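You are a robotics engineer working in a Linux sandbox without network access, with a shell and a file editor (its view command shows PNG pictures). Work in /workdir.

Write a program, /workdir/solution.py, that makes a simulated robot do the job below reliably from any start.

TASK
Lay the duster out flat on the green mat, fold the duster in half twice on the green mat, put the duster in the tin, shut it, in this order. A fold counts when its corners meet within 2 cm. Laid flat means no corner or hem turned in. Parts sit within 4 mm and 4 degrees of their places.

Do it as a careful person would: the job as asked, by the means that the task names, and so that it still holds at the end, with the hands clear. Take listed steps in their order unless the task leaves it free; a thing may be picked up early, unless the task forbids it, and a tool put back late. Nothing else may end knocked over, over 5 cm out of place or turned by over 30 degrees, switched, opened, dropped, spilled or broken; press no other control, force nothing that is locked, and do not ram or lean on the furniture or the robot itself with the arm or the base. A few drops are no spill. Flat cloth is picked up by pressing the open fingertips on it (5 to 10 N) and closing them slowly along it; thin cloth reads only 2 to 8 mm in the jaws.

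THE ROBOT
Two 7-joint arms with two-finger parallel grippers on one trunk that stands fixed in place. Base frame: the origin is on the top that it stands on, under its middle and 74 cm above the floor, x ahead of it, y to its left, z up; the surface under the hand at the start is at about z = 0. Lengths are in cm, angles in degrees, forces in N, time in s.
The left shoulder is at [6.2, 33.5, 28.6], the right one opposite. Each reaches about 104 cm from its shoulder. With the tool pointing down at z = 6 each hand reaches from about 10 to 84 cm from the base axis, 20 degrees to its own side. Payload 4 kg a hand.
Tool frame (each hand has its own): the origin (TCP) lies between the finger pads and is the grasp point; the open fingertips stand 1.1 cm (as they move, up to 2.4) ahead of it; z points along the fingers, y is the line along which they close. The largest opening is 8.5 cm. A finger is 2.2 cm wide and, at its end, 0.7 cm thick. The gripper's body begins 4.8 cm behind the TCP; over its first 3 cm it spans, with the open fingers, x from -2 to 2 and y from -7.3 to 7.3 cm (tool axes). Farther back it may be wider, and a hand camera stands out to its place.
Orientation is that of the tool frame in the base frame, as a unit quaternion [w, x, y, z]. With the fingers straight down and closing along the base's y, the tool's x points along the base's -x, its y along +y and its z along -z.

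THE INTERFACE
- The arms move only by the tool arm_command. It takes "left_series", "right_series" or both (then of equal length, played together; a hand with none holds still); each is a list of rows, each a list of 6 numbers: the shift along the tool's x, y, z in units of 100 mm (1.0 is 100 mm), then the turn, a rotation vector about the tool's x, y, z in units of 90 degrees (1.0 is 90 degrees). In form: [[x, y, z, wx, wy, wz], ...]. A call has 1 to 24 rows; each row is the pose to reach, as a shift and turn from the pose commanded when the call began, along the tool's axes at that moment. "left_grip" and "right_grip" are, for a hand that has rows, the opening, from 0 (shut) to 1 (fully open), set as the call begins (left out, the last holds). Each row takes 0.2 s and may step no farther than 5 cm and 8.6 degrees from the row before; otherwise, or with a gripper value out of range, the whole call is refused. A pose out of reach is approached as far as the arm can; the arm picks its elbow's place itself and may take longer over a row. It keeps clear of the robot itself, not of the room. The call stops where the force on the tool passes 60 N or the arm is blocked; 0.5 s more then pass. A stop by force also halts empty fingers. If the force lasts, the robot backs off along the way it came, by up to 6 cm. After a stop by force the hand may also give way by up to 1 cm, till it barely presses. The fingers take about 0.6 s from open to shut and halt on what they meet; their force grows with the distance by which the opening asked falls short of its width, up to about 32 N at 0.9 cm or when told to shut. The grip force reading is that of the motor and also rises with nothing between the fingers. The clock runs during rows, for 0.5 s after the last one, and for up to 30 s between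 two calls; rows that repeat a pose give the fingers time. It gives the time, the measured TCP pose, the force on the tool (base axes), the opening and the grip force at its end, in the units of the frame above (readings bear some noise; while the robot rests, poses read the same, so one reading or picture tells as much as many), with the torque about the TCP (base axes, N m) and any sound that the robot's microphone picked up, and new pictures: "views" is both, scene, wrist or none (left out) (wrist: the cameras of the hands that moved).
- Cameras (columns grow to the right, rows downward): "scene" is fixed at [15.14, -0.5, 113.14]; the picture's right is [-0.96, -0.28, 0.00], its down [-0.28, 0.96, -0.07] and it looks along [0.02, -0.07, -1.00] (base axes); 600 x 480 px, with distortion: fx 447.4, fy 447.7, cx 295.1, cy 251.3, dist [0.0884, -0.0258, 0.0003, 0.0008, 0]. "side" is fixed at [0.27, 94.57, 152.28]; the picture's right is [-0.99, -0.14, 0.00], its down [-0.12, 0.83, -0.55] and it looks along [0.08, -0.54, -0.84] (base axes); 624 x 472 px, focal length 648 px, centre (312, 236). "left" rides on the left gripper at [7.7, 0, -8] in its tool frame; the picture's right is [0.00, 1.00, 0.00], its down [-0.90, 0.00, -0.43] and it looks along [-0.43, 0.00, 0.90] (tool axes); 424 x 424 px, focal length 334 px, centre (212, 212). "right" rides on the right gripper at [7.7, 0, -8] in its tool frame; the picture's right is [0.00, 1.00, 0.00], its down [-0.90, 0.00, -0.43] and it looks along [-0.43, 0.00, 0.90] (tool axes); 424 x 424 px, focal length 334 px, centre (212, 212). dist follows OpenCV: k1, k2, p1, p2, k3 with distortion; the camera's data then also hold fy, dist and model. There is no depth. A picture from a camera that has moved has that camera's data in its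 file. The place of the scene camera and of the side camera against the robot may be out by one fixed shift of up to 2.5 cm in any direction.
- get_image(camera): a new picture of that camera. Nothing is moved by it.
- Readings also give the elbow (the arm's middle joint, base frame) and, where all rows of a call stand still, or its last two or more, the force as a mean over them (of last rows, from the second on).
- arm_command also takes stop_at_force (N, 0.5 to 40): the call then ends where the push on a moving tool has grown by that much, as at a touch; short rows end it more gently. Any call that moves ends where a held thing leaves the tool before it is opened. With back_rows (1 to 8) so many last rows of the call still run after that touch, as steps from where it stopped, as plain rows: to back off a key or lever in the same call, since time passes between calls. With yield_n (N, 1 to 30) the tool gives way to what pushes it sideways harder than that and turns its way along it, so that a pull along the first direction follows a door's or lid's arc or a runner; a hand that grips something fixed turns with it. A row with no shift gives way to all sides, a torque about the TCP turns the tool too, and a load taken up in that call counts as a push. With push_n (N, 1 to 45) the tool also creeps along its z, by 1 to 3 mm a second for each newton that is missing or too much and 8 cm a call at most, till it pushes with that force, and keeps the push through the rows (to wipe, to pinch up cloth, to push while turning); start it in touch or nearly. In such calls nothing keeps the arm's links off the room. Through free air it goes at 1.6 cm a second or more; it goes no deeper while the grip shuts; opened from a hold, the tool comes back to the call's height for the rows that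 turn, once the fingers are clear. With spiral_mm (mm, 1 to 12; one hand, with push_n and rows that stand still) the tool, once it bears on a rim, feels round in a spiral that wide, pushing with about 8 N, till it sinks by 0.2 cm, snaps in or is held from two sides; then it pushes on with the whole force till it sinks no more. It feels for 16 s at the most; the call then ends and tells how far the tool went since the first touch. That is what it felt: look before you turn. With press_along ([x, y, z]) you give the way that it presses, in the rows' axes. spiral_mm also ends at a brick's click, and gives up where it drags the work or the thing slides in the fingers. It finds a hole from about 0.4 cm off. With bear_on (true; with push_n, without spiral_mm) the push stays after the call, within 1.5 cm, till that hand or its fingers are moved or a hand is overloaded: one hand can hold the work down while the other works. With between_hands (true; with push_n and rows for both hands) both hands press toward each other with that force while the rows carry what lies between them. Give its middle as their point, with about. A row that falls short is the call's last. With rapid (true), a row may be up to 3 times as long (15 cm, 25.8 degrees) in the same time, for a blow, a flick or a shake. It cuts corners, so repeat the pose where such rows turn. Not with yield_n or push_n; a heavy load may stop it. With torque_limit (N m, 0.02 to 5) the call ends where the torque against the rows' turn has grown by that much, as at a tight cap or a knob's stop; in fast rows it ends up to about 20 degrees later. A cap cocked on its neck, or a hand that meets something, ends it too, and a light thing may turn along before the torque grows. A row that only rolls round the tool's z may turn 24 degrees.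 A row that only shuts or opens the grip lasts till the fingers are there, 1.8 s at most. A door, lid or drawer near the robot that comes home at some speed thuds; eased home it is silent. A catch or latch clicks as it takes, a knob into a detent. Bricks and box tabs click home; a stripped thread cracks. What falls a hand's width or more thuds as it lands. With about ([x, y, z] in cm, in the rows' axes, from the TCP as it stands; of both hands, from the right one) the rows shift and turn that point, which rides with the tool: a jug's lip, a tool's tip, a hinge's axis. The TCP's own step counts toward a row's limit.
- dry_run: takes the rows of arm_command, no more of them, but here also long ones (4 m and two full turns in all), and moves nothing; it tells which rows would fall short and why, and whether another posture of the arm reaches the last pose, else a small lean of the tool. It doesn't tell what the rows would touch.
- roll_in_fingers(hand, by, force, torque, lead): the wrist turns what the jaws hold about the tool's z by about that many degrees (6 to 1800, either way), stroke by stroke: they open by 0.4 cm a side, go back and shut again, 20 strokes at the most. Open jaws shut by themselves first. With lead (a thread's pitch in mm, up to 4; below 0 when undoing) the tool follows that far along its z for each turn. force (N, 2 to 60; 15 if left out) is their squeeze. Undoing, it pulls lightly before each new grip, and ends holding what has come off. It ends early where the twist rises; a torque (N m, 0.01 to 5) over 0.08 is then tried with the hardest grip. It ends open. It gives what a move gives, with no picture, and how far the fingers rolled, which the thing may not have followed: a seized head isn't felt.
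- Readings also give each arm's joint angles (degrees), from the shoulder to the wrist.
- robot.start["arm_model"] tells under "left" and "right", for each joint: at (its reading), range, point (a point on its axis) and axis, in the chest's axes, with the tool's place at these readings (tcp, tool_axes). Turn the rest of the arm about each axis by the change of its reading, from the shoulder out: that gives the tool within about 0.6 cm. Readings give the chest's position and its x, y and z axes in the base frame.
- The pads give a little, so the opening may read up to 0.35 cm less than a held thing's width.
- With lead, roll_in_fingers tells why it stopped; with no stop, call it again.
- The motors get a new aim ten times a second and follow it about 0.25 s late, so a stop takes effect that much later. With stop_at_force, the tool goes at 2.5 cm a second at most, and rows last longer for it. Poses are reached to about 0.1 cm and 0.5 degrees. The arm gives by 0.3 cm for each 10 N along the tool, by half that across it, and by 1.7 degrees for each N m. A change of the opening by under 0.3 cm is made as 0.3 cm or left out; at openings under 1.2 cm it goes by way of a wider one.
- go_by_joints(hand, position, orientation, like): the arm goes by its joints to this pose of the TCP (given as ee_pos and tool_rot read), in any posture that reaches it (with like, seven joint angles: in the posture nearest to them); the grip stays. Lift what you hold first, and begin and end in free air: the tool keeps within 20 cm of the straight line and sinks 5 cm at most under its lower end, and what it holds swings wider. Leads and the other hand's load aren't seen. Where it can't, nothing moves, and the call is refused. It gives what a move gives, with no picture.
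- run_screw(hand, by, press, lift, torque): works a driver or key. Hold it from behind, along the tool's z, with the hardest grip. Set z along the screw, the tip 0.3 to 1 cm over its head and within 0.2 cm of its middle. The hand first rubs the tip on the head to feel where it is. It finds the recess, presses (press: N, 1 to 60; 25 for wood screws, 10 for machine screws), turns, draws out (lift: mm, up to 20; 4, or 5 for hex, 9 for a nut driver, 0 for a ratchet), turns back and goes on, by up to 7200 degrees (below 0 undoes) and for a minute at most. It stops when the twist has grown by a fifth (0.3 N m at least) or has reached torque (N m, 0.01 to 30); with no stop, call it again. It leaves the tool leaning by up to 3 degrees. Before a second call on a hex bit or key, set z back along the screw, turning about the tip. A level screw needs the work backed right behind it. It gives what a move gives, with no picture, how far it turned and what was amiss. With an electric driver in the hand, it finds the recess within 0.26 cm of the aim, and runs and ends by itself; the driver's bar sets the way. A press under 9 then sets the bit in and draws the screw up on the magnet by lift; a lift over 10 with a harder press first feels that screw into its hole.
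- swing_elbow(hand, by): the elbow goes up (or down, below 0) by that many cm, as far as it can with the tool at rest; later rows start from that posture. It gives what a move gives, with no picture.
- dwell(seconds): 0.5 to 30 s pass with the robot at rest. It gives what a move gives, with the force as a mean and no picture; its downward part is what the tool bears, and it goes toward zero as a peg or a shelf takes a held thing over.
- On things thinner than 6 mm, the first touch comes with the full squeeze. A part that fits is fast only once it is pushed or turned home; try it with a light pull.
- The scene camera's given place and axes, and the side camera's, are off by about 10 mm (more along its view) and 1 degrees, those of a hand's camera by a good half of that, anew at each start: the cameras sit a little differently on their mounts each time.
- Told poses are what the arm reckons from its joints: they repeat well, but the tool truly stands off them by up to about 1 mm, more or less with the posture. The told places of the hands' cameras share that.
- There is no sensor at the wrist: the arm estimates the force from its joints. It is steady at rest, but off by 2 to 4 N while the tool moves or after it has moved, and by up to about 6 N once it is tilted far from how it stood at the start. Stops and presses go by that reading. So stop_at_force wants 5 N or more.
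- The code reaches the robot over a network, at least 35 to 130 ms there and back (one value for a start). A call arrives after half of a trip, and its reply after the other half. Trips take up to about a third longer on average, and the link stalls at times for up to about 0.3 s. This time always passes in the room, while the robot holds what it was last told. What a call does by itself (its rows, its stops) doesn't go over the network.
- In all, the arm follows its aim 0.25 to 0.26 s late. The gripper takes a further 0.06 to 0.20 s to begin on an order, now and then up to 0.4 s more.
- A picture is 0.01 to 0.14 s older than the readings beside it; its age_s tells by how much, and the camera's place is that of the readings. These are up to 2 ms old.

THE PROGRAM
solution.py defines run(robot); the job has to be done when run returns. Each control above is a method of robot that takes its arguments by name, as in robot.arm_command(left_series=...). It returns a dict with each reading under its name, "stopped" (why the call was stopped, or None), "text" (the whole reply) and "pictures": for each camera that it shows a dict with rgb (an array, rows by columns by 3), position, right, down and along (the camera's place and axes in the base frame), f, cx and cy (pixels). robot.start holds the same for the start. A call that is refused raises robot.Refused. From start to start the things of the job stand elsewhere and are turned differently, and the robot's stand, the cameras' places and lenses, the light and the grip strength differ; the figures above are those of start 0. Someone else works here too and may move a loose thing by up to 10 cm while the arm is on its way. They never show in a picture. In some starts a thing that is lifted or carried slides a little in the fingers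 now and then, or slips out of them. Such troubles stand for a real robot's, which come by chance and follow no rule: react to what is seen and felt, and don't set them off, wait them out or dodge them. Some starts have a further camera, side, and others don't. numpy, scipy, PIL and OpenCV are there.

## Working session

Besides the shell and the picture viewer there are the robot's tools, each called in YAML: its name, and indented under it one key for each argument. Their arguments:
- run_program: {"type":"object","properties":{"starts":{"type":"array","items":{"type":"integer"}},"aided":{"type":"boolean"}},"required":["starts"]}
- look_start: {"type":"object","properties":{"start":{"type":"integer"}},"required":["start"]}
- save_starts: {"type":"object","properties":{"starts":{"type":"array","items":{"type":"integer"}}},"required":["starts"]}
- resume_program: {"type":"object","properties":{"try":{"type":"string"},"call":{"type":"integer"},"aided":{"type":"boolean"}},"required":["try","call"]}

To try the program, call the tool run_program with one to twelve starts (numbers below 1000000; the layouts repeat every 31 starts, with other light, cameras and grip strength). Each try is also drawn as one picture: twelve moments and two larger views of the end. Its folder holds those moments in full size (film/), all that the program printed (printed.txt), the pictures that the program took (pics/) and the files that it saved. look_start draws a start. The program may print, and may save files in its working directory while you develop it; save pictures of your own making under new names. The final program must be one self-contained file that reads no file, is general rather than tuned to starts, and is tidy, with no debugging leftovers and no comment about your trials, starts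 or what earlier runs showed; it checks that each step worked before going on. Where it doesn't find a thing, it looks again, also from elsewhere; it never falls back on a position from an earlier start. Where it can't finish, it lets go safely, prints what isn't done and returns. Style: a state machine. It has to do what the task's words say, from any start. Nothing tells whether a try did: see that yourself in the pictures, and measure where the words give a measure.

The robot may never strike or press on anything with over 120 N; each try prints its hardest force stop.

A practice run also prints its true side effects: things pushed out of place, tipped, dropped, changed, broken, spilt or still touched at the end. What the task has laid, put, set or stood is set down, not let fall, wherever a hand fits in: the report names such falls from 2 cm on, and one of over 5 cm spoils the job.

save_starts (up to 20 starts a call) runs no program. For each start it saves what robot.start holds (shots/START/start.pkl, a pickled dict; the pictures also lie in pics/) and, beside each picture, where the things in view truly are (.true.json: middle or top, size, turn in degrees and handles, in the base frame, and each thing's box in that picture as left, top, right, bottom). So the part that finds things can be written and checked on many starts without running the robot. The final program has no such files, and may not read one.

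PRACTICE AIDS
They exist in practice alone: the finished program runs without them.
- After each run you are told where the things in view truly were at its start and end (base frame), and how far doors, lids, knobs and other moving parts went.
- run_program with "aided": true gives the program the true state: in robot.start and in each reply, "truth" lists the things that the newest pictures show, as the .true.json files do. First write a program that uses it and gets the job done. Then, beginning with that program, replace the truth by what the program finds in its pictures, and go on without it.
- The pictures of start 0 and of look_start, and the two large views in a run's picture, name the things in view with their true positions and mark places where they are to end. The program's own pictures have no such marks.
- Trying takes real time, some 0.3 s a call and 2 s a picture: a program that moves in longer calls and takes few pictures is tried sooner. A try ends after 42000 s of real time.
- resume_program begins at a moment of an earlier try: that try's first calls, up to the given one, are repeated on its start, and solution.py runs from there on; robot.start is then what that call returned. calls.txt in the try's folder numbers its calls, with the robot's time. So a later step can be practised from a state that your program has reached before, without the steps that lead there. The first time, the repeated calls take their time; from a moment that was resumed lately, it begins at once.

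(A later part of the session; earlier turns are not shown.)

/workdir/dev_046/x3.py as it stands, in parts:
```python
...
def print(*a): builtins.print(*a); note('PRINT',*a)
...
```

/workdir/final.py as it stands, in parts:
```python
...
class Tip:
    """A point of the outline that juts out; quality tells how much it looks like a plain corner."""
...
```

```bash
cd /workdir; cat > t39.py <<'E'
import sys,re,subprocess,os
args=[]
for run,x in (a.split(':') for a in sys.argv[1:]):
    n=0;seq=[];hit=None
    for l in open(f'runs/{run}/log.txt'):
        m=re.match(r'(\d+) \w+ t=',l)
        if m: n=int(m[1])
        if l.startswith('== find_duster'): seq.append(n)
        if l.startswith('>> tug') and f'Tip([{x},' in l and hit is None: hit=len(seq)
    args.append(f'{run}:{seq[hit-1]}-{seq[hit]}')
subprocess.run(['python3','st.py','400','4']+args,env=dict(os.environ,A='17,15,24'))
E
python3 t39.py 046_start223:6.9 046_start217:9.4 044_start167:5.0 046_start208:15.1 046_start248:6.8 044_start181:5.5
```

```text
(no output)
```

View /workdir/m.png

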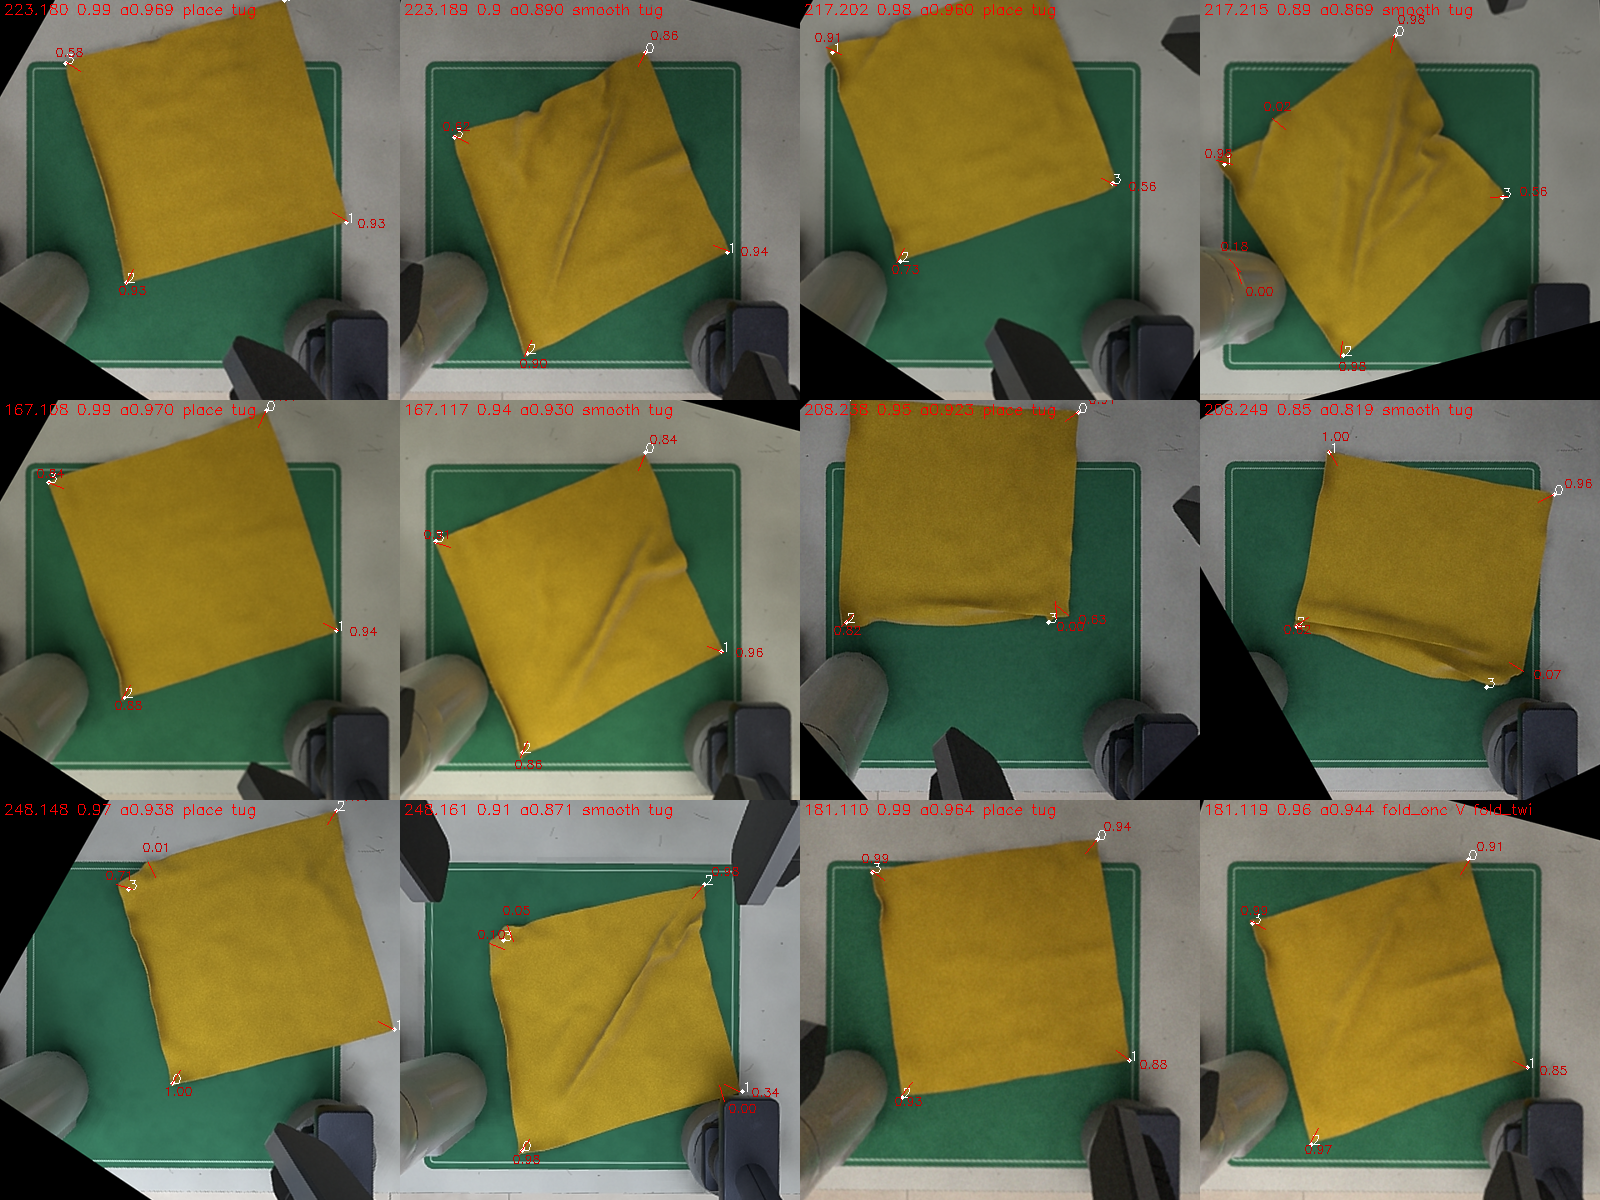

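```bash
cd /workdir; cat > t40.py <<'E'
# top views at given state
import sys,re,subprocess,os
args=[];state=sys.argv[1]
for run in sys.argv[4:]:
    n=0;seq=[];hit=None;on=False
    for l in open(f'runs/{run}/log.txt'):
        m=re.match(r'(\d+) \w+ t=',l)
        if m: n=int(m[1])
        if l.startswith('STATE'): on=l.split()[1]==state
        if l.startswith('== find_duster') and on: hit=n; break
    if hit: args.append(f'{run}:{hit}-{hit}')
subprocess.run(['python3','st.py',sys.argv[2],sys.argv[3]]+args,env=dict(os.environ,A=os.environ.get('A','24,15,17')))
E
python3 t40.py fold_twice 480 4 045_start162 046_start192 044_start155 044_start161 046_start249 044_start181 044_start167 045_start169; cp m.png m1.png;  A=24,22,11 python3 t40.py check_folds 400 5 045_start162 046_start192 044_start155 044_start161 044_start162 044_start181 044_start167 045_start169 045_start173 046_start254 045_start157 045_start158 045_start160 045_start163 045_start167
```

```text
(no output)
```

View /workdir/m1.png

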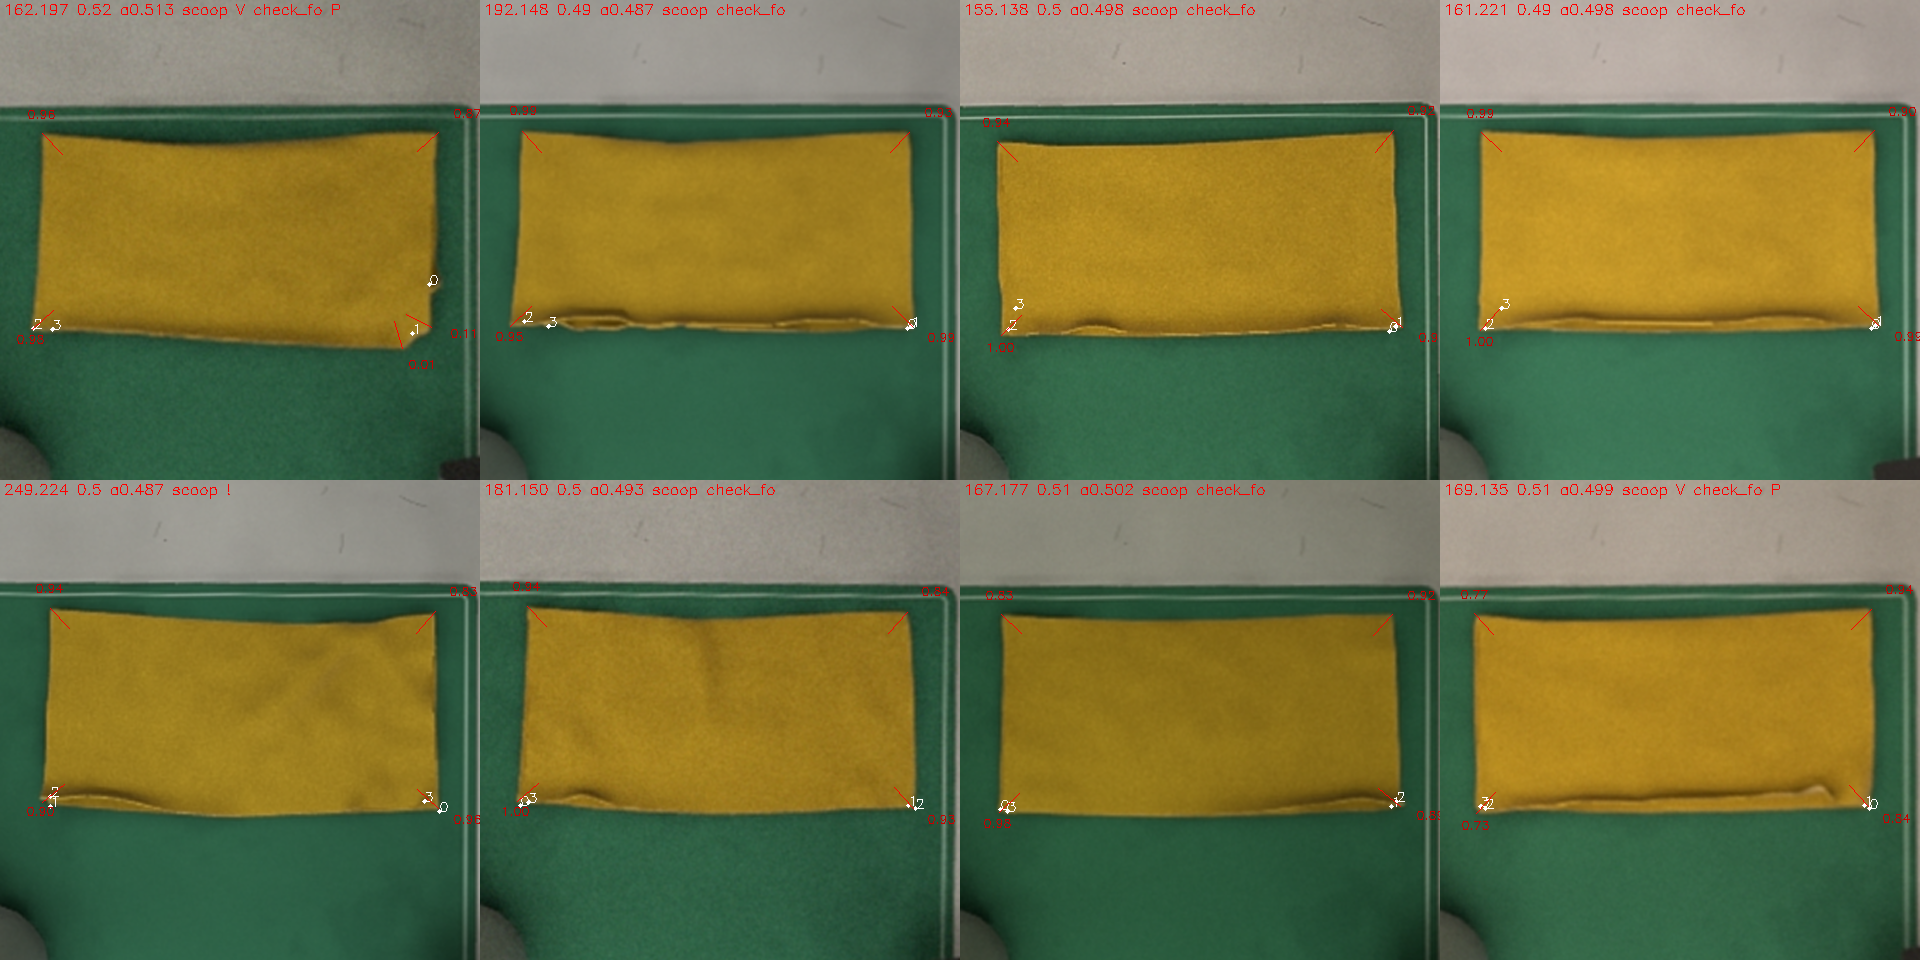

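View /workdir/m.png

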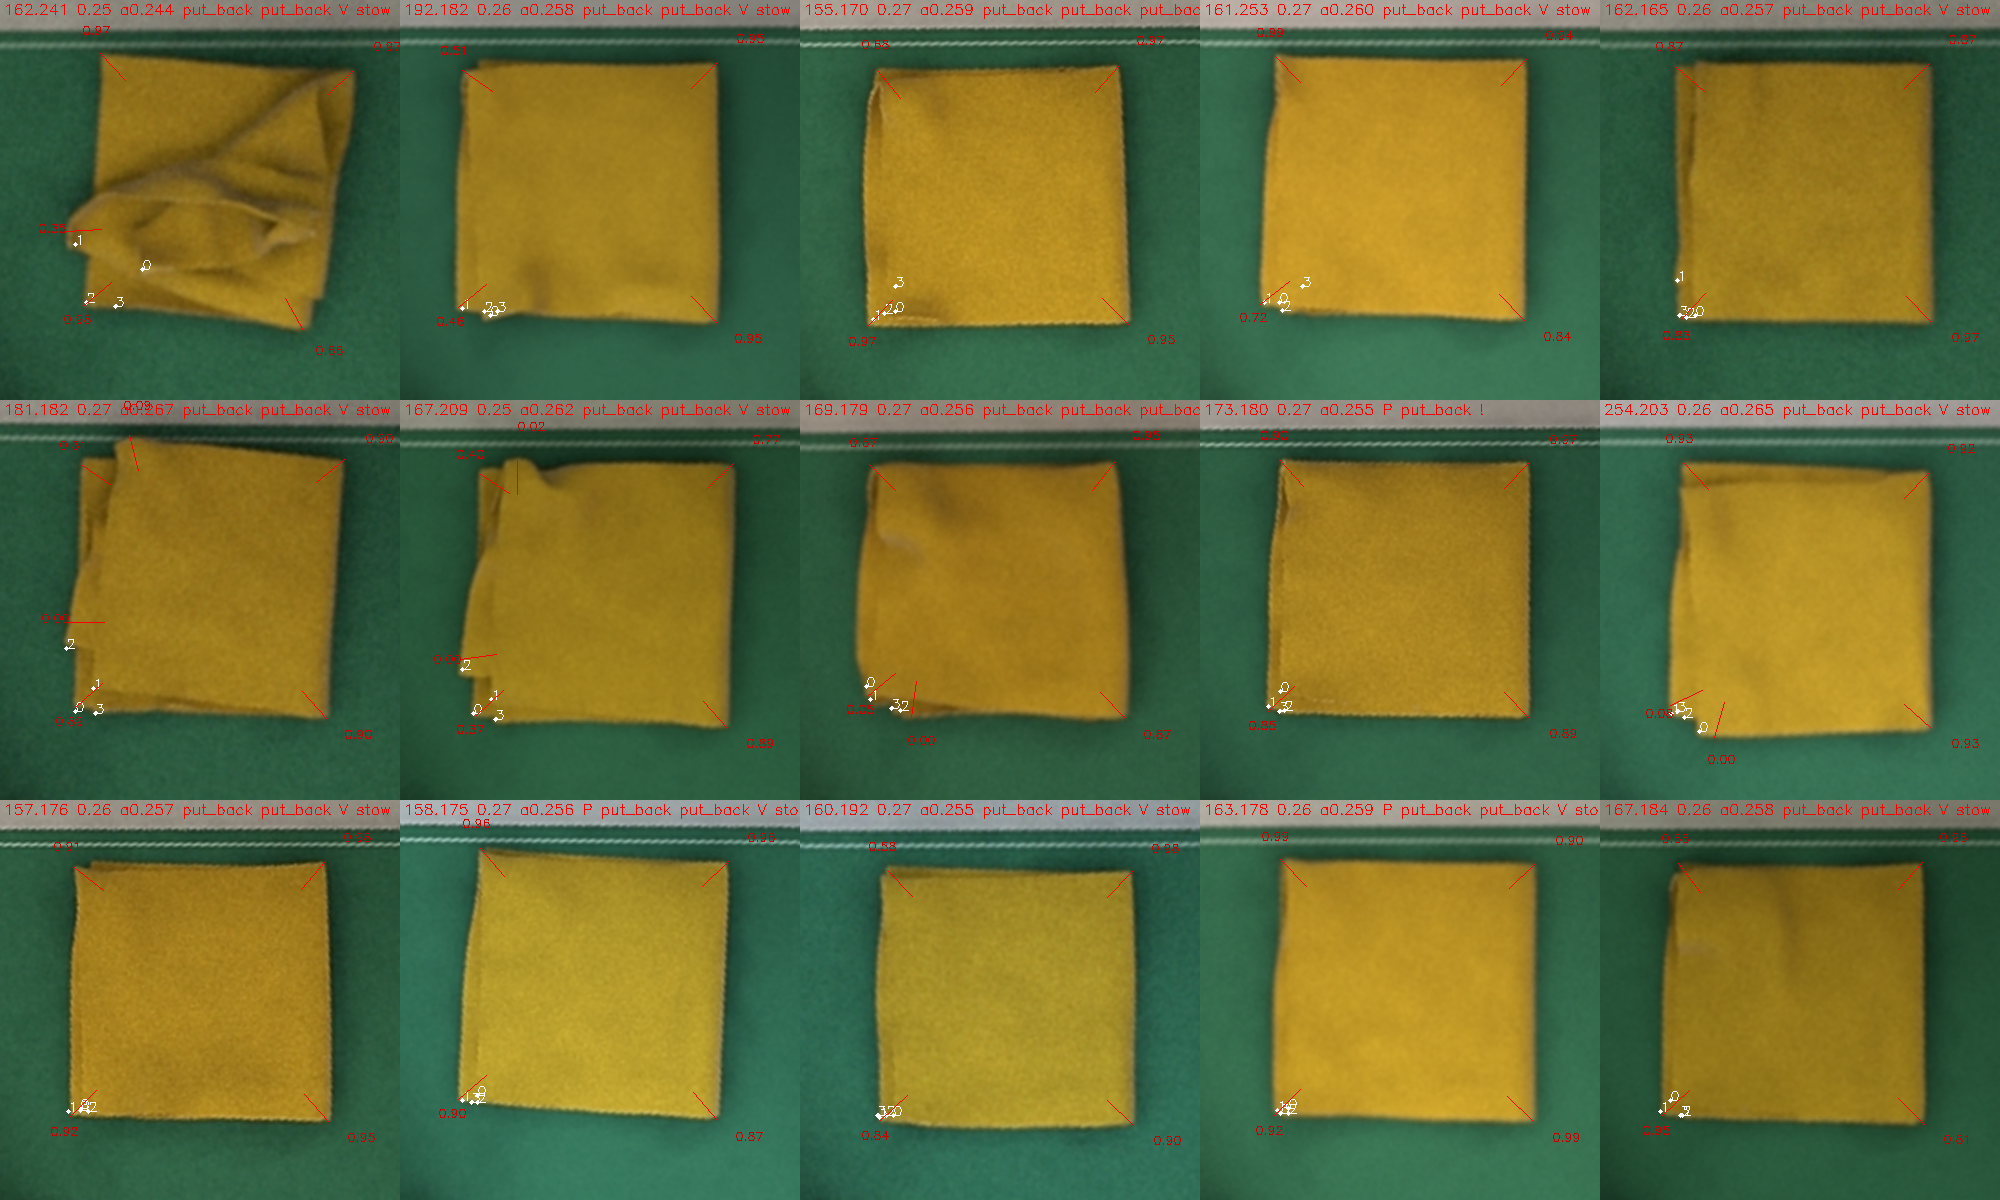

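```bash
cd /workdir; cat > t41.py <<'E'
import sys,glob,re,ast,numpy as np
rows={'fold_twice':[],'check_folds':[]}
for r in sys.argv[1:]:
  for d in sorted(glob.glob(f'runs/{r}_start*')):
    st=None
    for l in open(d+'/log.txt'):
        if l.startswith('STATE'): st=l.split()[1]
        if l.startswith('    T'): T=np.array(ast.literal_eval(l[6:l.index(' top')]))
        if l.startswith('== find_duster'): a=float(re.search(r'Outline\(a(\S+)',l)[1]); q=sorted(float(x) for x in re.findall(r'q([\d.]+)\)',l))
        if l.startswith('== misfit') and st in rows:
            s,o=map(float,l.split('-> [')[1].strip()[:-1].split()); M=np.linalg.norm(T[:,None]-T,axis=-1); M2=np.linalg.norm(T[:,None,:2]-T[:,:2],axis=-1)
            if st=='fold_twice': D=np.sort(M,1)[:,1].max(); D2=np.sort(M2,1)[:,1].max()
            else: D=M.max(); D2=M2.max()
            rows[st].append((D,D2,d[5:8]+'.'+d[14:],s,o,a,q[:3]))
for k,v in rows.items():
    print(k)
    for x in sorted(v):
        if k=='check_folds' or x[0]>0.9 or x[3]>1.3 or x[4]>0.7: print('%.1f %.1f %-8s short %.2f over %.2f a %.3f %s'%x)
E
python3 t41.py 043 044 045 046
```

```text
fold_twice
0.9 0.4 045.169  short 0.43 over 0.34 a 0.499 [0.76, 0.89, 0.9]
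0.9 0.4 045.161  short 0.50 over 0.18 a 0.496 [0.9, 0.96, 0.99]
0.9 0.2 045.165  short 0.54 over 0.16 a 0.493 [0.95, 0.97, 0.98]
0.9 0.3 043.144  short 0.36 over 0.27 a 0.503 [0.92, 0.96, 0.97]
0.9 0.4 043.129  short 0.36 over 0.22 a 0.497 [0.89, 0.97, 0.98]
0.9 0.4 045.160  short 0.50 over 0.19 a 0.492 [0.81, 0.92, 0.92]
1.0 0.4 045.158  short 0.63 over 0.18 a 0.488 [0.64, 0.86, 0.91]
1.0 0.2 043.145  short 0.46 over 0.08 a 0.491 [0.92, 0.97, 0.97]
1.0 0.5 043.141  short 0.36 over 0.19 a 0.498 [0.94, 0.95, 0.99]
1.0 0.3 044.173  short 0.44 over 0.15 a 0.494 [0.94, 0.97, 0.98]
1.0 0.3 043.139  short 0.72 over 0.16 a 0.490 [0.46, 0.99, 0.99]
1.1 0.3 045.173  short 0.43 over 0.15 a 0.496 [0.94, 0.97, 0.97]
1.1 0.6 044.167  short 0.42 over 0.36 a 0.502 [0.92, 0.92, 0.97]
1.2 0.3 044.163  short 0.38 over 0.25 a 0.503 [0.83, 0.88, 0.94]
1.2 0.3 044.158  short 0.51 over 0.19 a 0.491 [0.91, 0.93, 0.94]
1.3 0.2 043.140  short 0.49 over 0.27 a 0.496 [0.92, 0.94, 0.99]
1.4 0.6 044.181  short 0.54 over 0.26 a 0.493 [0.83, 0.93, 0.95]
1.9 1.6 044.155  short 0.48 over 0.36 a 0.498 [0.67, 0.82, 0.95]
2.0 1.8 044.161  short 0.44 over 0.33 a 0.498 [0.88, 0.93, 0.95]
2.1 1.3 046.249  short 0.58 over 0.37 a 0.487 [0.91, 0.98, 1.0]
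2.4 2.4 043.126  short 1.57 over 1.10 a 0.499 [0.23, 0.76, 0.81]
2.9 2.9 043.143  short 0.55 over 1.27 a 0.527 [0.05, 0.1, 0.94]
3.3 1.7 046.192  short 0.87 over 0.48 a 0.487 [0.88, 0.89, 0.96]
4.3 3.7 045.162  short 0.74 over 1.20 a 0.513 [0.0, 0.01, 0.11]
check_folds
1.0 0.9 044.160  short 0.25 over 0.08 a 0.254 [0.91, 0.93, 0.94]
1.1 0.9 044.165  short 0.40 over 0.27 a 0.257 [0.71, 0.92, 0.96]
1.2 1.2 044.157  short 0.58 over 0.22 a 0.256 [0.67, 0.93, 0.95]
1.3 1.2 044.158  short 0.29 over 0.16 a 0.255 [0.51, 0.81, 0.95]
1.4 0.6 044.163  short 0.28 over 0.33 a 0.260 [0.72, 0.82, 0.9]
1.4 1.1 044.169  short 0.34 over 0.32 a 0.264 [0.45, 0.65, 0.88]
1.7 1.0 044.173  short 0.42 over 0.23 a 0.256 [0.72, 0.91, 0.97]
1.8 1.8 046.254  short 0.33 over 0.81 a 0.265 [0.0, 0.1, 0.88]
2.0 1.9 046.192  short 0.48 over 0.25 a 0.258 [0.51, 0.61, 0.93]
2.1 2.1 044.162  short 0.25 over 0.16 a 0.257 [0.83, 0.86, 0.9]
2.2 2.2 044.155  short 0.50 over 0.28 a 0.259 [0.84, 0.89, 0.95]
2.3 2.3 044.161  short 0.30 over 0.27 a 0.260 [0.67, 0.8, 0.89]
3.3 3.2 044.167  short 0.41 over 0.67 a 0.262 [0.0, 0.03, 0.29]
4.0 3.9 044.181  short 0.52 over 0.71 a 0.267 [0.0, 0.05, 0.33]
```

```bash
cd /workdir; cat t35.py; python3 t35.py 044_start157 044_start169 044_start173 044_start160 044_start163 2>&1 | cut -c1-200
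```

```text
# corner offsets through the stow
import sys,glob,re,ast,numpy as np
np.set_printoptions(precision=1,suppress=True,floatmode='fixed',sign=' ',linewidth=200)
for run in sys.argv[1:]:
    st=None; order=None; pend=False; last=None; print(run)
    for l in open(f'runs/{run}/log.txt'):
        if l.startswith('STATE'): st=l.split()[1]; pend=True
        m=re.match(r'(\d+) \w+ t=',l)
        if m: n=int(m[1])
        if l.startswith('    r ['): p=np.array(ast.literal_eval(l[6:l.index(']')+1])); w=l.split(' w ')[1].split()[0]
        if l.startswith('    T'):
            T=np.array(ast.literal_eval(l[6:l.index(' top')]))
            if pend and st=='fold_twice':
                near=np.argsort(T[:,1])[:2]; far=np.argsort(T[:,1])[2:]
                order=[far[np.argmin(T[far,2])],far[np.argmax(T[far,2])],near[np.argmax(T[near,2])],near[np.argmin(T[near,2])]]; pend=False
            if st in('stow','check_tin') and order and (last is None or abs(T-last).max()>.15):
                last=T; P=T[order]; print(' ',n,'w',w,'z%.0f'%p[2],'D%.1f'%np.linalg.norm(P[:,None]-P,axis=-1).max(),P[0]-p,'|',*(P[1:]-P[0]))
044_start157
  183 w 8.51 z38 D1.2 [ -1.4   8.2 -37.4] | [ 0.0 -0.5  0.2] [-0.1  0.4  0.9] [-0.5 -0.7  0.8]
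  197 w 0.55 z3 D0.9 [-6.4  9.6 -2.4] | [ 0.0 -0.3  0.2] [-0.1  0.5  0.7] [-0.4 -0.2  0.8]
  199 w 0.33 z21 D4.3 [ -7.2  -0.5 -12.3] | [-1.4  1.3  2.0] [ 0.0  4.1  1.2] [-0.5  3.3  2.3]
  200 w 0.33 z21 D4.4 [ -6.1  -4.1 -12.3] | [-2.0  0.8  2.0] [-1.5  4.1  0.8] [-1.7  3.2  2.0]
  201 w 0.33 z21 D4.6 [ -6.1  -4.0 -12.4] | [-2.0  0.7  2.1] [-1.5  4.2  1.0] [-1.7  3.3  2.1]
  202 w 0.33 z21 D3.8 [ -6.4  -3.5 -12.4] | [-1.7  0.3  2.0] [-1.2  3.5  1.0] [-1.4  2.6  2.1]
  203 w 0.33 z21 D4.2 [ -6.2  -3.7 -12.3] | [-1.9  0.6  2.0] [-1.4  3.9  0.9] [-1.6  3.0  2.1]
  204 w 0.33 z21 D4.4 [ -6.3  -3.7 -12.4] | [-1.9  0.5  2.0] [-1.4  4.0  1.0] [-1.6  3.0  2.1]
  206 w 0.33 z17 D4.0 [ -6.4  -3.2 -12.4] | [-1.8  0.4  2.1] [-1.3  3.6  1.0] [-1.5  2.7  2.1]
  207 w 0.33 z4 D2.7 [-10.2   4.4  -3.0] | [-0.1 -1.2  0.9] [ 0.4  1.4  0.2] [ 0.4  0.5  0.2]
  208 w 2.74 z4 D2.6 [-10.7   5.8  -3.3] | [-0.1 -1.2  0.8] [ 0.5  1.3  0.3] [ 0.5  0.5  0.3]
044_start169
  179 w 8.53 z38 D1.4 [ -2.4  10.0 -37.5] | [ 0.0 -0.4  0.2] [ 0.1  0.7  1.1] [-0.3 -0.1  1.1]
  193 w 0.48 z3 D1.4 [-6.5  8.9 -2.6] | [-0.1 -0.1  0.1] [ 0.0  0.8  1.2] [-0.2  0.3  1.1]
  195 w 0.41 z21 D3.0 [ -6.6   0.3 -12.5] | [-1.8 -0.1  2.1] [-0.3  2.2  0.8] [-0.9  1.7  1.7]
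  196 w 0.41 z21 D3.2 [ -4.7   4.4 -12.7] | [-1.5  1.0  1.9] [ 1.3  1.6  0.5] [ 0.7  2.0  1.7]
  197 w 0.41 z21 D3.0 [ -4.7   4.3 -12.7] | [-1.4  1.1  1.9] [ 1.2  1.5  0.5] [ 0.5  1.8  1.6]
  198 w 0.41 z17 D3.5 [ -4.5   4.8 -12.6] | [-1.5  0.8  1.8] [ 1.6  1.6  0.5] [ 1.2  2.1  1.7]
  199 w 0.41 z4 D3.1 [ 0.0 10.6 -3.2] | [-1.3  0.0  0.4] [ 1.7  0.3  0.9] [ 0.7  0.0  0.9]
  200 w 2.8 z4 D2.9 [ 0.8 11.2 -3.4] | [-1.2  0.1  0.4] [ 1.7  0.3  0.9] [ 0.7  0.0  0.9]
044_start173
  179 w 8.52 z38 D1.7 [ -6.7  11.9 -37.7] | [ 0.0 -0.3  0.2] [ 0.4  0.6  0.6] [ 0.4 -0.3  1.6]
  193 w 0.48 z3 D1.5 [-6.9  9.3 -2.4] | [ 0.0 -0.1  0.2] [ 0.3  0.5  0.4] [ 0.3  0.2  1.5]
  195 w 0.48 z21 D6.0 [ -7.3  -0.9 -12.6] | [-1.0  2.0  2.1] [-0.7  3.4  1.9] [-0.6  5.1  3.1]
  196 w 0.48 z21 D5.3 [ -7.5  -1.1 -12.3] | [-1.0  1.7  2.1] [-0.6  3.3  1.8] [-0.7  4.5  2.8]
  197 w 0.48 z21 D5.5 [ -7.4  -1.4 -12.5] | [-1.1  1.7  2.1] [-0.7  3.3  1.8] [-0.8  4.6  2.9]
  198 w 0.48 z17 D5.4 [ -7.3  -0.1 -12.6] | [-1.1  0.6  2.3] [-0.5  3.4  2.2] [-0.8  4.2  3.3]
  199 w 0.48 z4 D2.5 [-7.4  8.1 -3.3] | [-1.4 -2.1  0.1] [-0.7 -1.0  0.3] [-0.8 -0.9  1.2]
  200 w 2.88 z4 D2.5 [-7.4  9.6 -3.7] | [-1.4 -2.1  0.1] [-0.7 -1.0  0.3] [-0.8 -1.0  1.3]
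  203 w 8.48 z27 D2.5 [ -2.5   5.9 -26.4] | [-1.4 -2.1  0.1] [-0.7 -1.1  0.3] [-0.8 -1.2  1.3]
044_start160
  188 w 8.53 z38 D0.4 [ -5.3  11.9 -37.7] | [ 0.0 -0.3  0.2] [-0.1  0.0  0.3] [-0.1  0.0  0.3]
  202 w 1.05 z3 D0.7 [-6.8  9.9 -2.6] | [ 0.1  0.2  0.1] [ 0.0  0.6  0.3] [ 0.0  0.6  0.3]
  204 w 1.05 z21 D2.2 [ -6.2   0.7 -14.2] | [-0.3  1.6  0.6] [-0.1  2.0  0.8] [-0.1  2.0  0.8]
  205 w 1.05 z21 D2.5 [ -6.2   0.6 -14.2] | [ 0.3  2.1  0.4] [ 0.4  2.4  0.6] [ 0.4  2.4  0.6]
  206 w 1.05 z21 D2.1 [ -6.0   1.4 -14.2] | [ 0.1  1.6  0.4] [ 0.3  2.0  0.7] [ 0.3  2.0  0.7]
  207 w 1.05 z17 D2.0 [ -5.8   2.1 -14.3] | [ 0.0  1.5  0.6] [ 0.3  1.8  0.8] [ 0.3  1.8  0.8]
  208 w 1.05 z4 D0.4 [-4.3 11.3 -3.4] | [-0.1  0.0  0.1] [ 0.2  0.1  0.3] [ 0.2  0.1  0.3]
  209 w 3.43 z4 D0.5 [-4.1 12.7 -3.7] | [-0.1  0.1  0.1] [ 0.2  0.1  0.4] [ 0.2  0.1  0.4]
044_start163
  189 w 8.52 z38 D1.4 [ -5.4  11.7 -37.5] | [ 0.1 -0.5  0.3] [ 0.3  0.1  0.2] [ 0.5 -0.4  1.2]
  203 w 0.36 z3 D1.1 [-7.1  9.5 -2.6] | [ 0.2 -0.2  0.2] [ 0.3  0.5  0.2] [ 0.4  0.0  1.0]
  205 w 0.36 z21 D6.2 [ -6.4  -2.2 -14.5] | [-0.4  2.5  1.6] [-0.5  3.7  1.8] [-0.6  5.2  3.3]
  206 w 0.36 z21 D6.4 [ -6.8  -1.1 -14.4] | [ 0.1  2.5  1.6] [ 0.4  3.8  1.7] [ 0.7  5.5  3.1]
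  207 w 0.36 z21 D6.6 [ -6.8  -1.6 -14.4] | [ 0.1  2.7  1.6] [ 0.3  4.1  1.7] [ 0.6  5.8  3.1]
  208 w 0.36 z17 D7.0 [ -6.6  -1.0 -14.6] | [ 0.2  3.2  1.7] [ 0.4  4.5  2.0] [ 0.6  6.0  3.6]
  209 w 0.36 z4 D1.4 [-4.4 11.1 -3.1] | [-0.1 -0.5  0.2] [ 0.0 -0.6  0.4] [ 0.0 -1.0  1.0]
```

```bash
cd /workdir; cat dev/sc2.py | head -90; ls runs | cut -c1-3 | uniq -c | tail -12
```

```text
STARTS=[int(s) for s in '0 1 2 3 4 5 10 21 14 15 19 23'.split()]
def idx(): return STARTS.index(startno()) if startno() in STARTS else startno()%12
LIMIT.update(t=640,real=3300)
V='wrist' if VIEWS else 'none'
_pl=Spreader.plan_lay
def plan_lay(self,*a):
    global AT_CORNER
    AT_CORNER=AT_CORNER._replace(aside=[3.1,4.4][idx()%2]); return _pl(self,*a)
Spreader.plan_lay=plan_lay
def drawn_back(w): return 5.715-np.sqrt(5.715**2-max(w/2-.66,0)**2)
def astride(pin,yaw,inward,w,tilt):
    back=FINGER*(tilt>0); t=np.radians(tilt); side=w/2+back; short=drawn_back(w)
    return pose(pin[:2]-(side*np.cos(t)+short*np.sin(t)-back)*unit(inward),pin[2]+side*np.sin(t)-short*np.cos(t),yaw,tilt,inward)
def rock(arms,hand,pin,yaw,inward,w,tilt,push,grip=True,**k):
    p=arms.where(hand); t0=p[4:]@unit(inward); w0=arms.width(hand)
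    pin=pin+[0,0,p[2]-astride(pin,yaw,inward,w0,t0)[2]]
    if not grip: w=w0
    n=max(int(np.ceil(abs(tilt-t0)/3)),1)
    rows=[astride(pin,yaw,inward,w,t) for t in np.linspace(t0,tilt,n+1)[1:]]
    rows=[astride(pin,yaw,inward,w,t0)]*(2*grip)+rows+rows[-1:]
    if grip: k['grip']={hand:w}
    arms.press(hand,rows,push,**k)
    note('   pinz',round(pin[2],2),'tilt',round(arms.where(hand)[4:]@unit(inward),1),'slip',round((arms.where(hand)-astride(pin,yaw,inward,arms.width(hand),arms.where(hand)[4:]@unit(inward)))[:2]@unit(inward),2))
def edge_on(corner,yaw,inward,w,tilt,lean=0):
    R=Rot.from_rotvec(np.r_[unit(inward+90),0]*tilt,degrees=True)*Rot.from_rotvec(np.r_[unit(inward),0]*lean,degrees=True)
    b=R.apply([0,0,1]); P=corner-drawn_back(w)*b+w/2*R.apply(np.r_[unit(inward),0])
    p=pose(P,P[2],0,np.degrees(np.arccos(min(b[2],1))),heading(b))
    p[3]=nearest(heading(lean_matrix(p[None])[0].T@R.apply(np.r_[unit(yaw),0])),yaw); return p
def scoop(hands,hand,edge,inward,D,e,T,e2,drift,G=3.0,out=45,push=7):
    arms=hands.arms; w=D+.8; u=np.r_[unit(inward),0]; note('>> scoop',D,e,T,e2,drift)
    yaw=unwound(hand,pose(edge,1,nearest(inward+90,0,180)))[3]
    close=hands.hover(hand,pose(edge,.5,yaw),w); seen=close.rim_toward(edge+2*unit(inward),inward+180); note('edge',fmt(edge),seen.round(2))
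    edge=edge+((seen-edge)@unit(inward))*unit(inward); pin=np.r_[edge+D*unit(inward),.55]
    zero=arms.bear_on(hand,astride(pin,yaw,inward,w,0),w,push); push+=zero
    arms.tilt_onto_mat(hand,unit(inward),push); t=arms.where(hand)[4:]@unit(inward)
    rock(arms,hand,pin,yaw,inward,D-e,t*(w+.3)/(D-e+.3),push,views=V)
    rock(arms,hand,pin,yaw,inward,None,T/2,push,False,views=V)
    if e2: rock(arms,hand,pin,yaw,inward,D-e-e2,T/2,push)
    rock(arms,hand,pin,yaw,inward,None,T,push,False,views=V)
    p,w=arms.where(hand),arms.width(hand); T=p[4:]@unit(inward)
    c=p[:3]-edge_on(np.zeros(3),yaw,inward,w,T)[:3]; note('corner',((c[:2]-edge)@unit(inward)).round(2),c[2].round(2))
    arms.play({hand:np.array([edge_on(c+drift*s*u,yaw,inward,w,T*(1-s)) for s in np.linspace(0,1,9)[1:]])},views=V); c=c+drift*u
    arms.play({hand:np.array([edge_on(c+.3*s*u,yaw,inward,w,-out*s,15*s) for s in np.linspace(0,1,10)[1:]])},views=V); c=c+.3*u
    goal=np.r_[edge+G*unit(inward),1.1]
    arms.play({hand:np.array([edge_on(c+s*(goal-c),yaw,inward,w,-out,15) for s in np.linspace(0,1,7)[1:]])},views=V)
    for ww in [x for x in (4.2,2.8,1.4,0) if x<w-.4]:
        arms.play({hand:np.array([edge_on(goal,yaw,inward,max(ww,.3),-out,15)]*3)},grip={hand:ww},views=V if ww==0 else 'none')
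    note('== scooped',arms.width(hand))
    return edge,yaw
def put_back(hands,hand,edge,yaw,inward):
    arms=hands.arms; goal=np.r_[edge+3*unit(inward),1.1]
    arms.play({hand:np.array([edge_on(goal+[0,0,.4],yaw,inward,2.5,-45,15)]*3)},grip={hand:2.5})
    arms.move({hand:[edge_on(goal+np.r_[-d*unit(inward),z],yaw,inward,2.5,t,15) for d,z,t in((4,1.5,-45),(5,4,-35),(4,10,0))]},step=1.2)
def flip(job,edge,far,yaw,way,last):
    arms,hand=job.arms,'right'; a=edge+3*unit(way); end=far-3.3*unit(way); span=dist(a,end)
    route=[edge_on(np.r_[a+s*(end-a),1+z*span],yaw,way,.3,t,l) for s,z,t,l in((.03,.12,-36,15),(.18,.31,-22,12),(.5,.42,0,5),(.75,.35,last*.8,0),(.92,.2,last,0),(1,.06,last,0))]
    arms.move({hand:route[:3]},step=1.5,turn=5,views=V); arms.move({hand:route[3:]},step=1.5,views=V)
    arms.hold([hand],3,grip={hand:3.0},views=V)
    arms.glide({hand:[pose(end+d*unit(way),z,yaw,l,way) for d,z,l in((1.0,1.7,8),(2.5,1.4,0),(5,1.2,0))]},fixed_end=False,step=1.2)
    job.hands.lift(hand)
VAR=dict(A=(5.4,.4,28,.3,.3),B=(5.4,.7,36,0,.3),C=(5.4,1.0,44,0,0),D=(7.1,.6,30,.4,.3),E=(3.7,.35,36,0,.5),F=(2.3,.3,36,0,.6),G=(7.1,1.1,38,0,0))
PLAN='ABE DCF BGA CDB GAE BDF AGC DBE CAF GBD BCE ADG'.split()
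def fold_twice(self):
    note('STATE fold_twice after call',self.robot.n); dump(self,'fold_twice'); LIMIT.update(t=1e4,real=4600)
    hands,arms=self.hands,self.arms
    for k,v in enumerate(PLAN[idx()]):
        o=self.scene.find_duster(); strip=self.folded_shape(o,SIDE)
        if strip is None: return self.start_over() if k==0 and arms.reading['time']<350 else 'done'
        way=nearest(strip.yaw,0,180)+90; edge,far=(o.rim_toward(strip.centre,way+t) for t in(180,0)); note('>> V'+v)
        edge,yaw=scoop(hands,'right',edge,way,*VAR[v])
        if arms.width('right')>.16 and (k==2 or k==1 and idx()%2==0 and arms.width('right')<.34):
            flip(self,edge,far,yaw,way,14); break
        put_back(hands,'right',edge,yaw,way)
    else:
        global AT_STRIP
        o=self.scene.find_duster(); AT_STRIP=AT_STRIP._replace(layers=.2); fold_strip(hands,o,o.fit((FOLDED,SIDE))); return 'check_folds'
    self.scene.duster=strip.centre+7*unit(way); return 'check_folds'
Job.fold_twice=fold_twice
def check_folds(self):
    note('STATE check_folds after call',self.robot.n); dump(self,'check_folds')
    o=self.scene.find_duster(); self.folded_shape(o,FOLDED); raise Enough
Job.check_folds=check_folds
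if os.environ.get('V'):
    def run(robot):
        job=begin(robot); job.find_things(); job.scene.duster=np.array([24,15.]); job.fold_twice()
     12 036
     12 037
     12 038
     12 039
     12 040
     12 041
     12 042
     12 043
     12 044
     12 045
     12 046
     21 fak
```

```bash
cd /workdir; for s in 157 169 173 161 160 158 165 163; do echo -n "$s: "; awk '/STATE stow/{f=1} /STATE check_tin/{f=0} f && /^[0-9]+ arm_/ && /views/{printf "%s%s ",$1,(/both/?"b":"")}' runs/044_start$s/log.txt; echo; done
```

```text
157: 183 185 197b 198b 199b 200b 201 202b 203 204b 205 206b 207b 208b 
169: 179 181 193b 194b 195b 196b 197 198b 199b 200b 
173: 179 181 193b 194b 195b 196b 197 198b 199b 200b 
161: 267 269 281b 282b 283b 284b 285 286b 287b 288b 
160: 188 190 202b 203b 204b 205b 206 207b 208b 209b 
158: 187 189 201b 202b 203b 204b 205 206b 207b 208b 
165: 191 193 205b 206b 207b 208b 209 210b 211b 212b 
163: 189 191 203b 204b 205b 206b 207 208b 209b 210b 
```

```bash
cd /workdir; python3 c.py 6 330 044_start157 185r 198r 198s 199r 199d 208r 044_start169 181r 194r 194s 195r 195d 200r 044_start160 190r 203r 203s 204r 204d 209r 044_start165 193r 206r 206s 207r 207d 212r
```

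```text
(no output)
```

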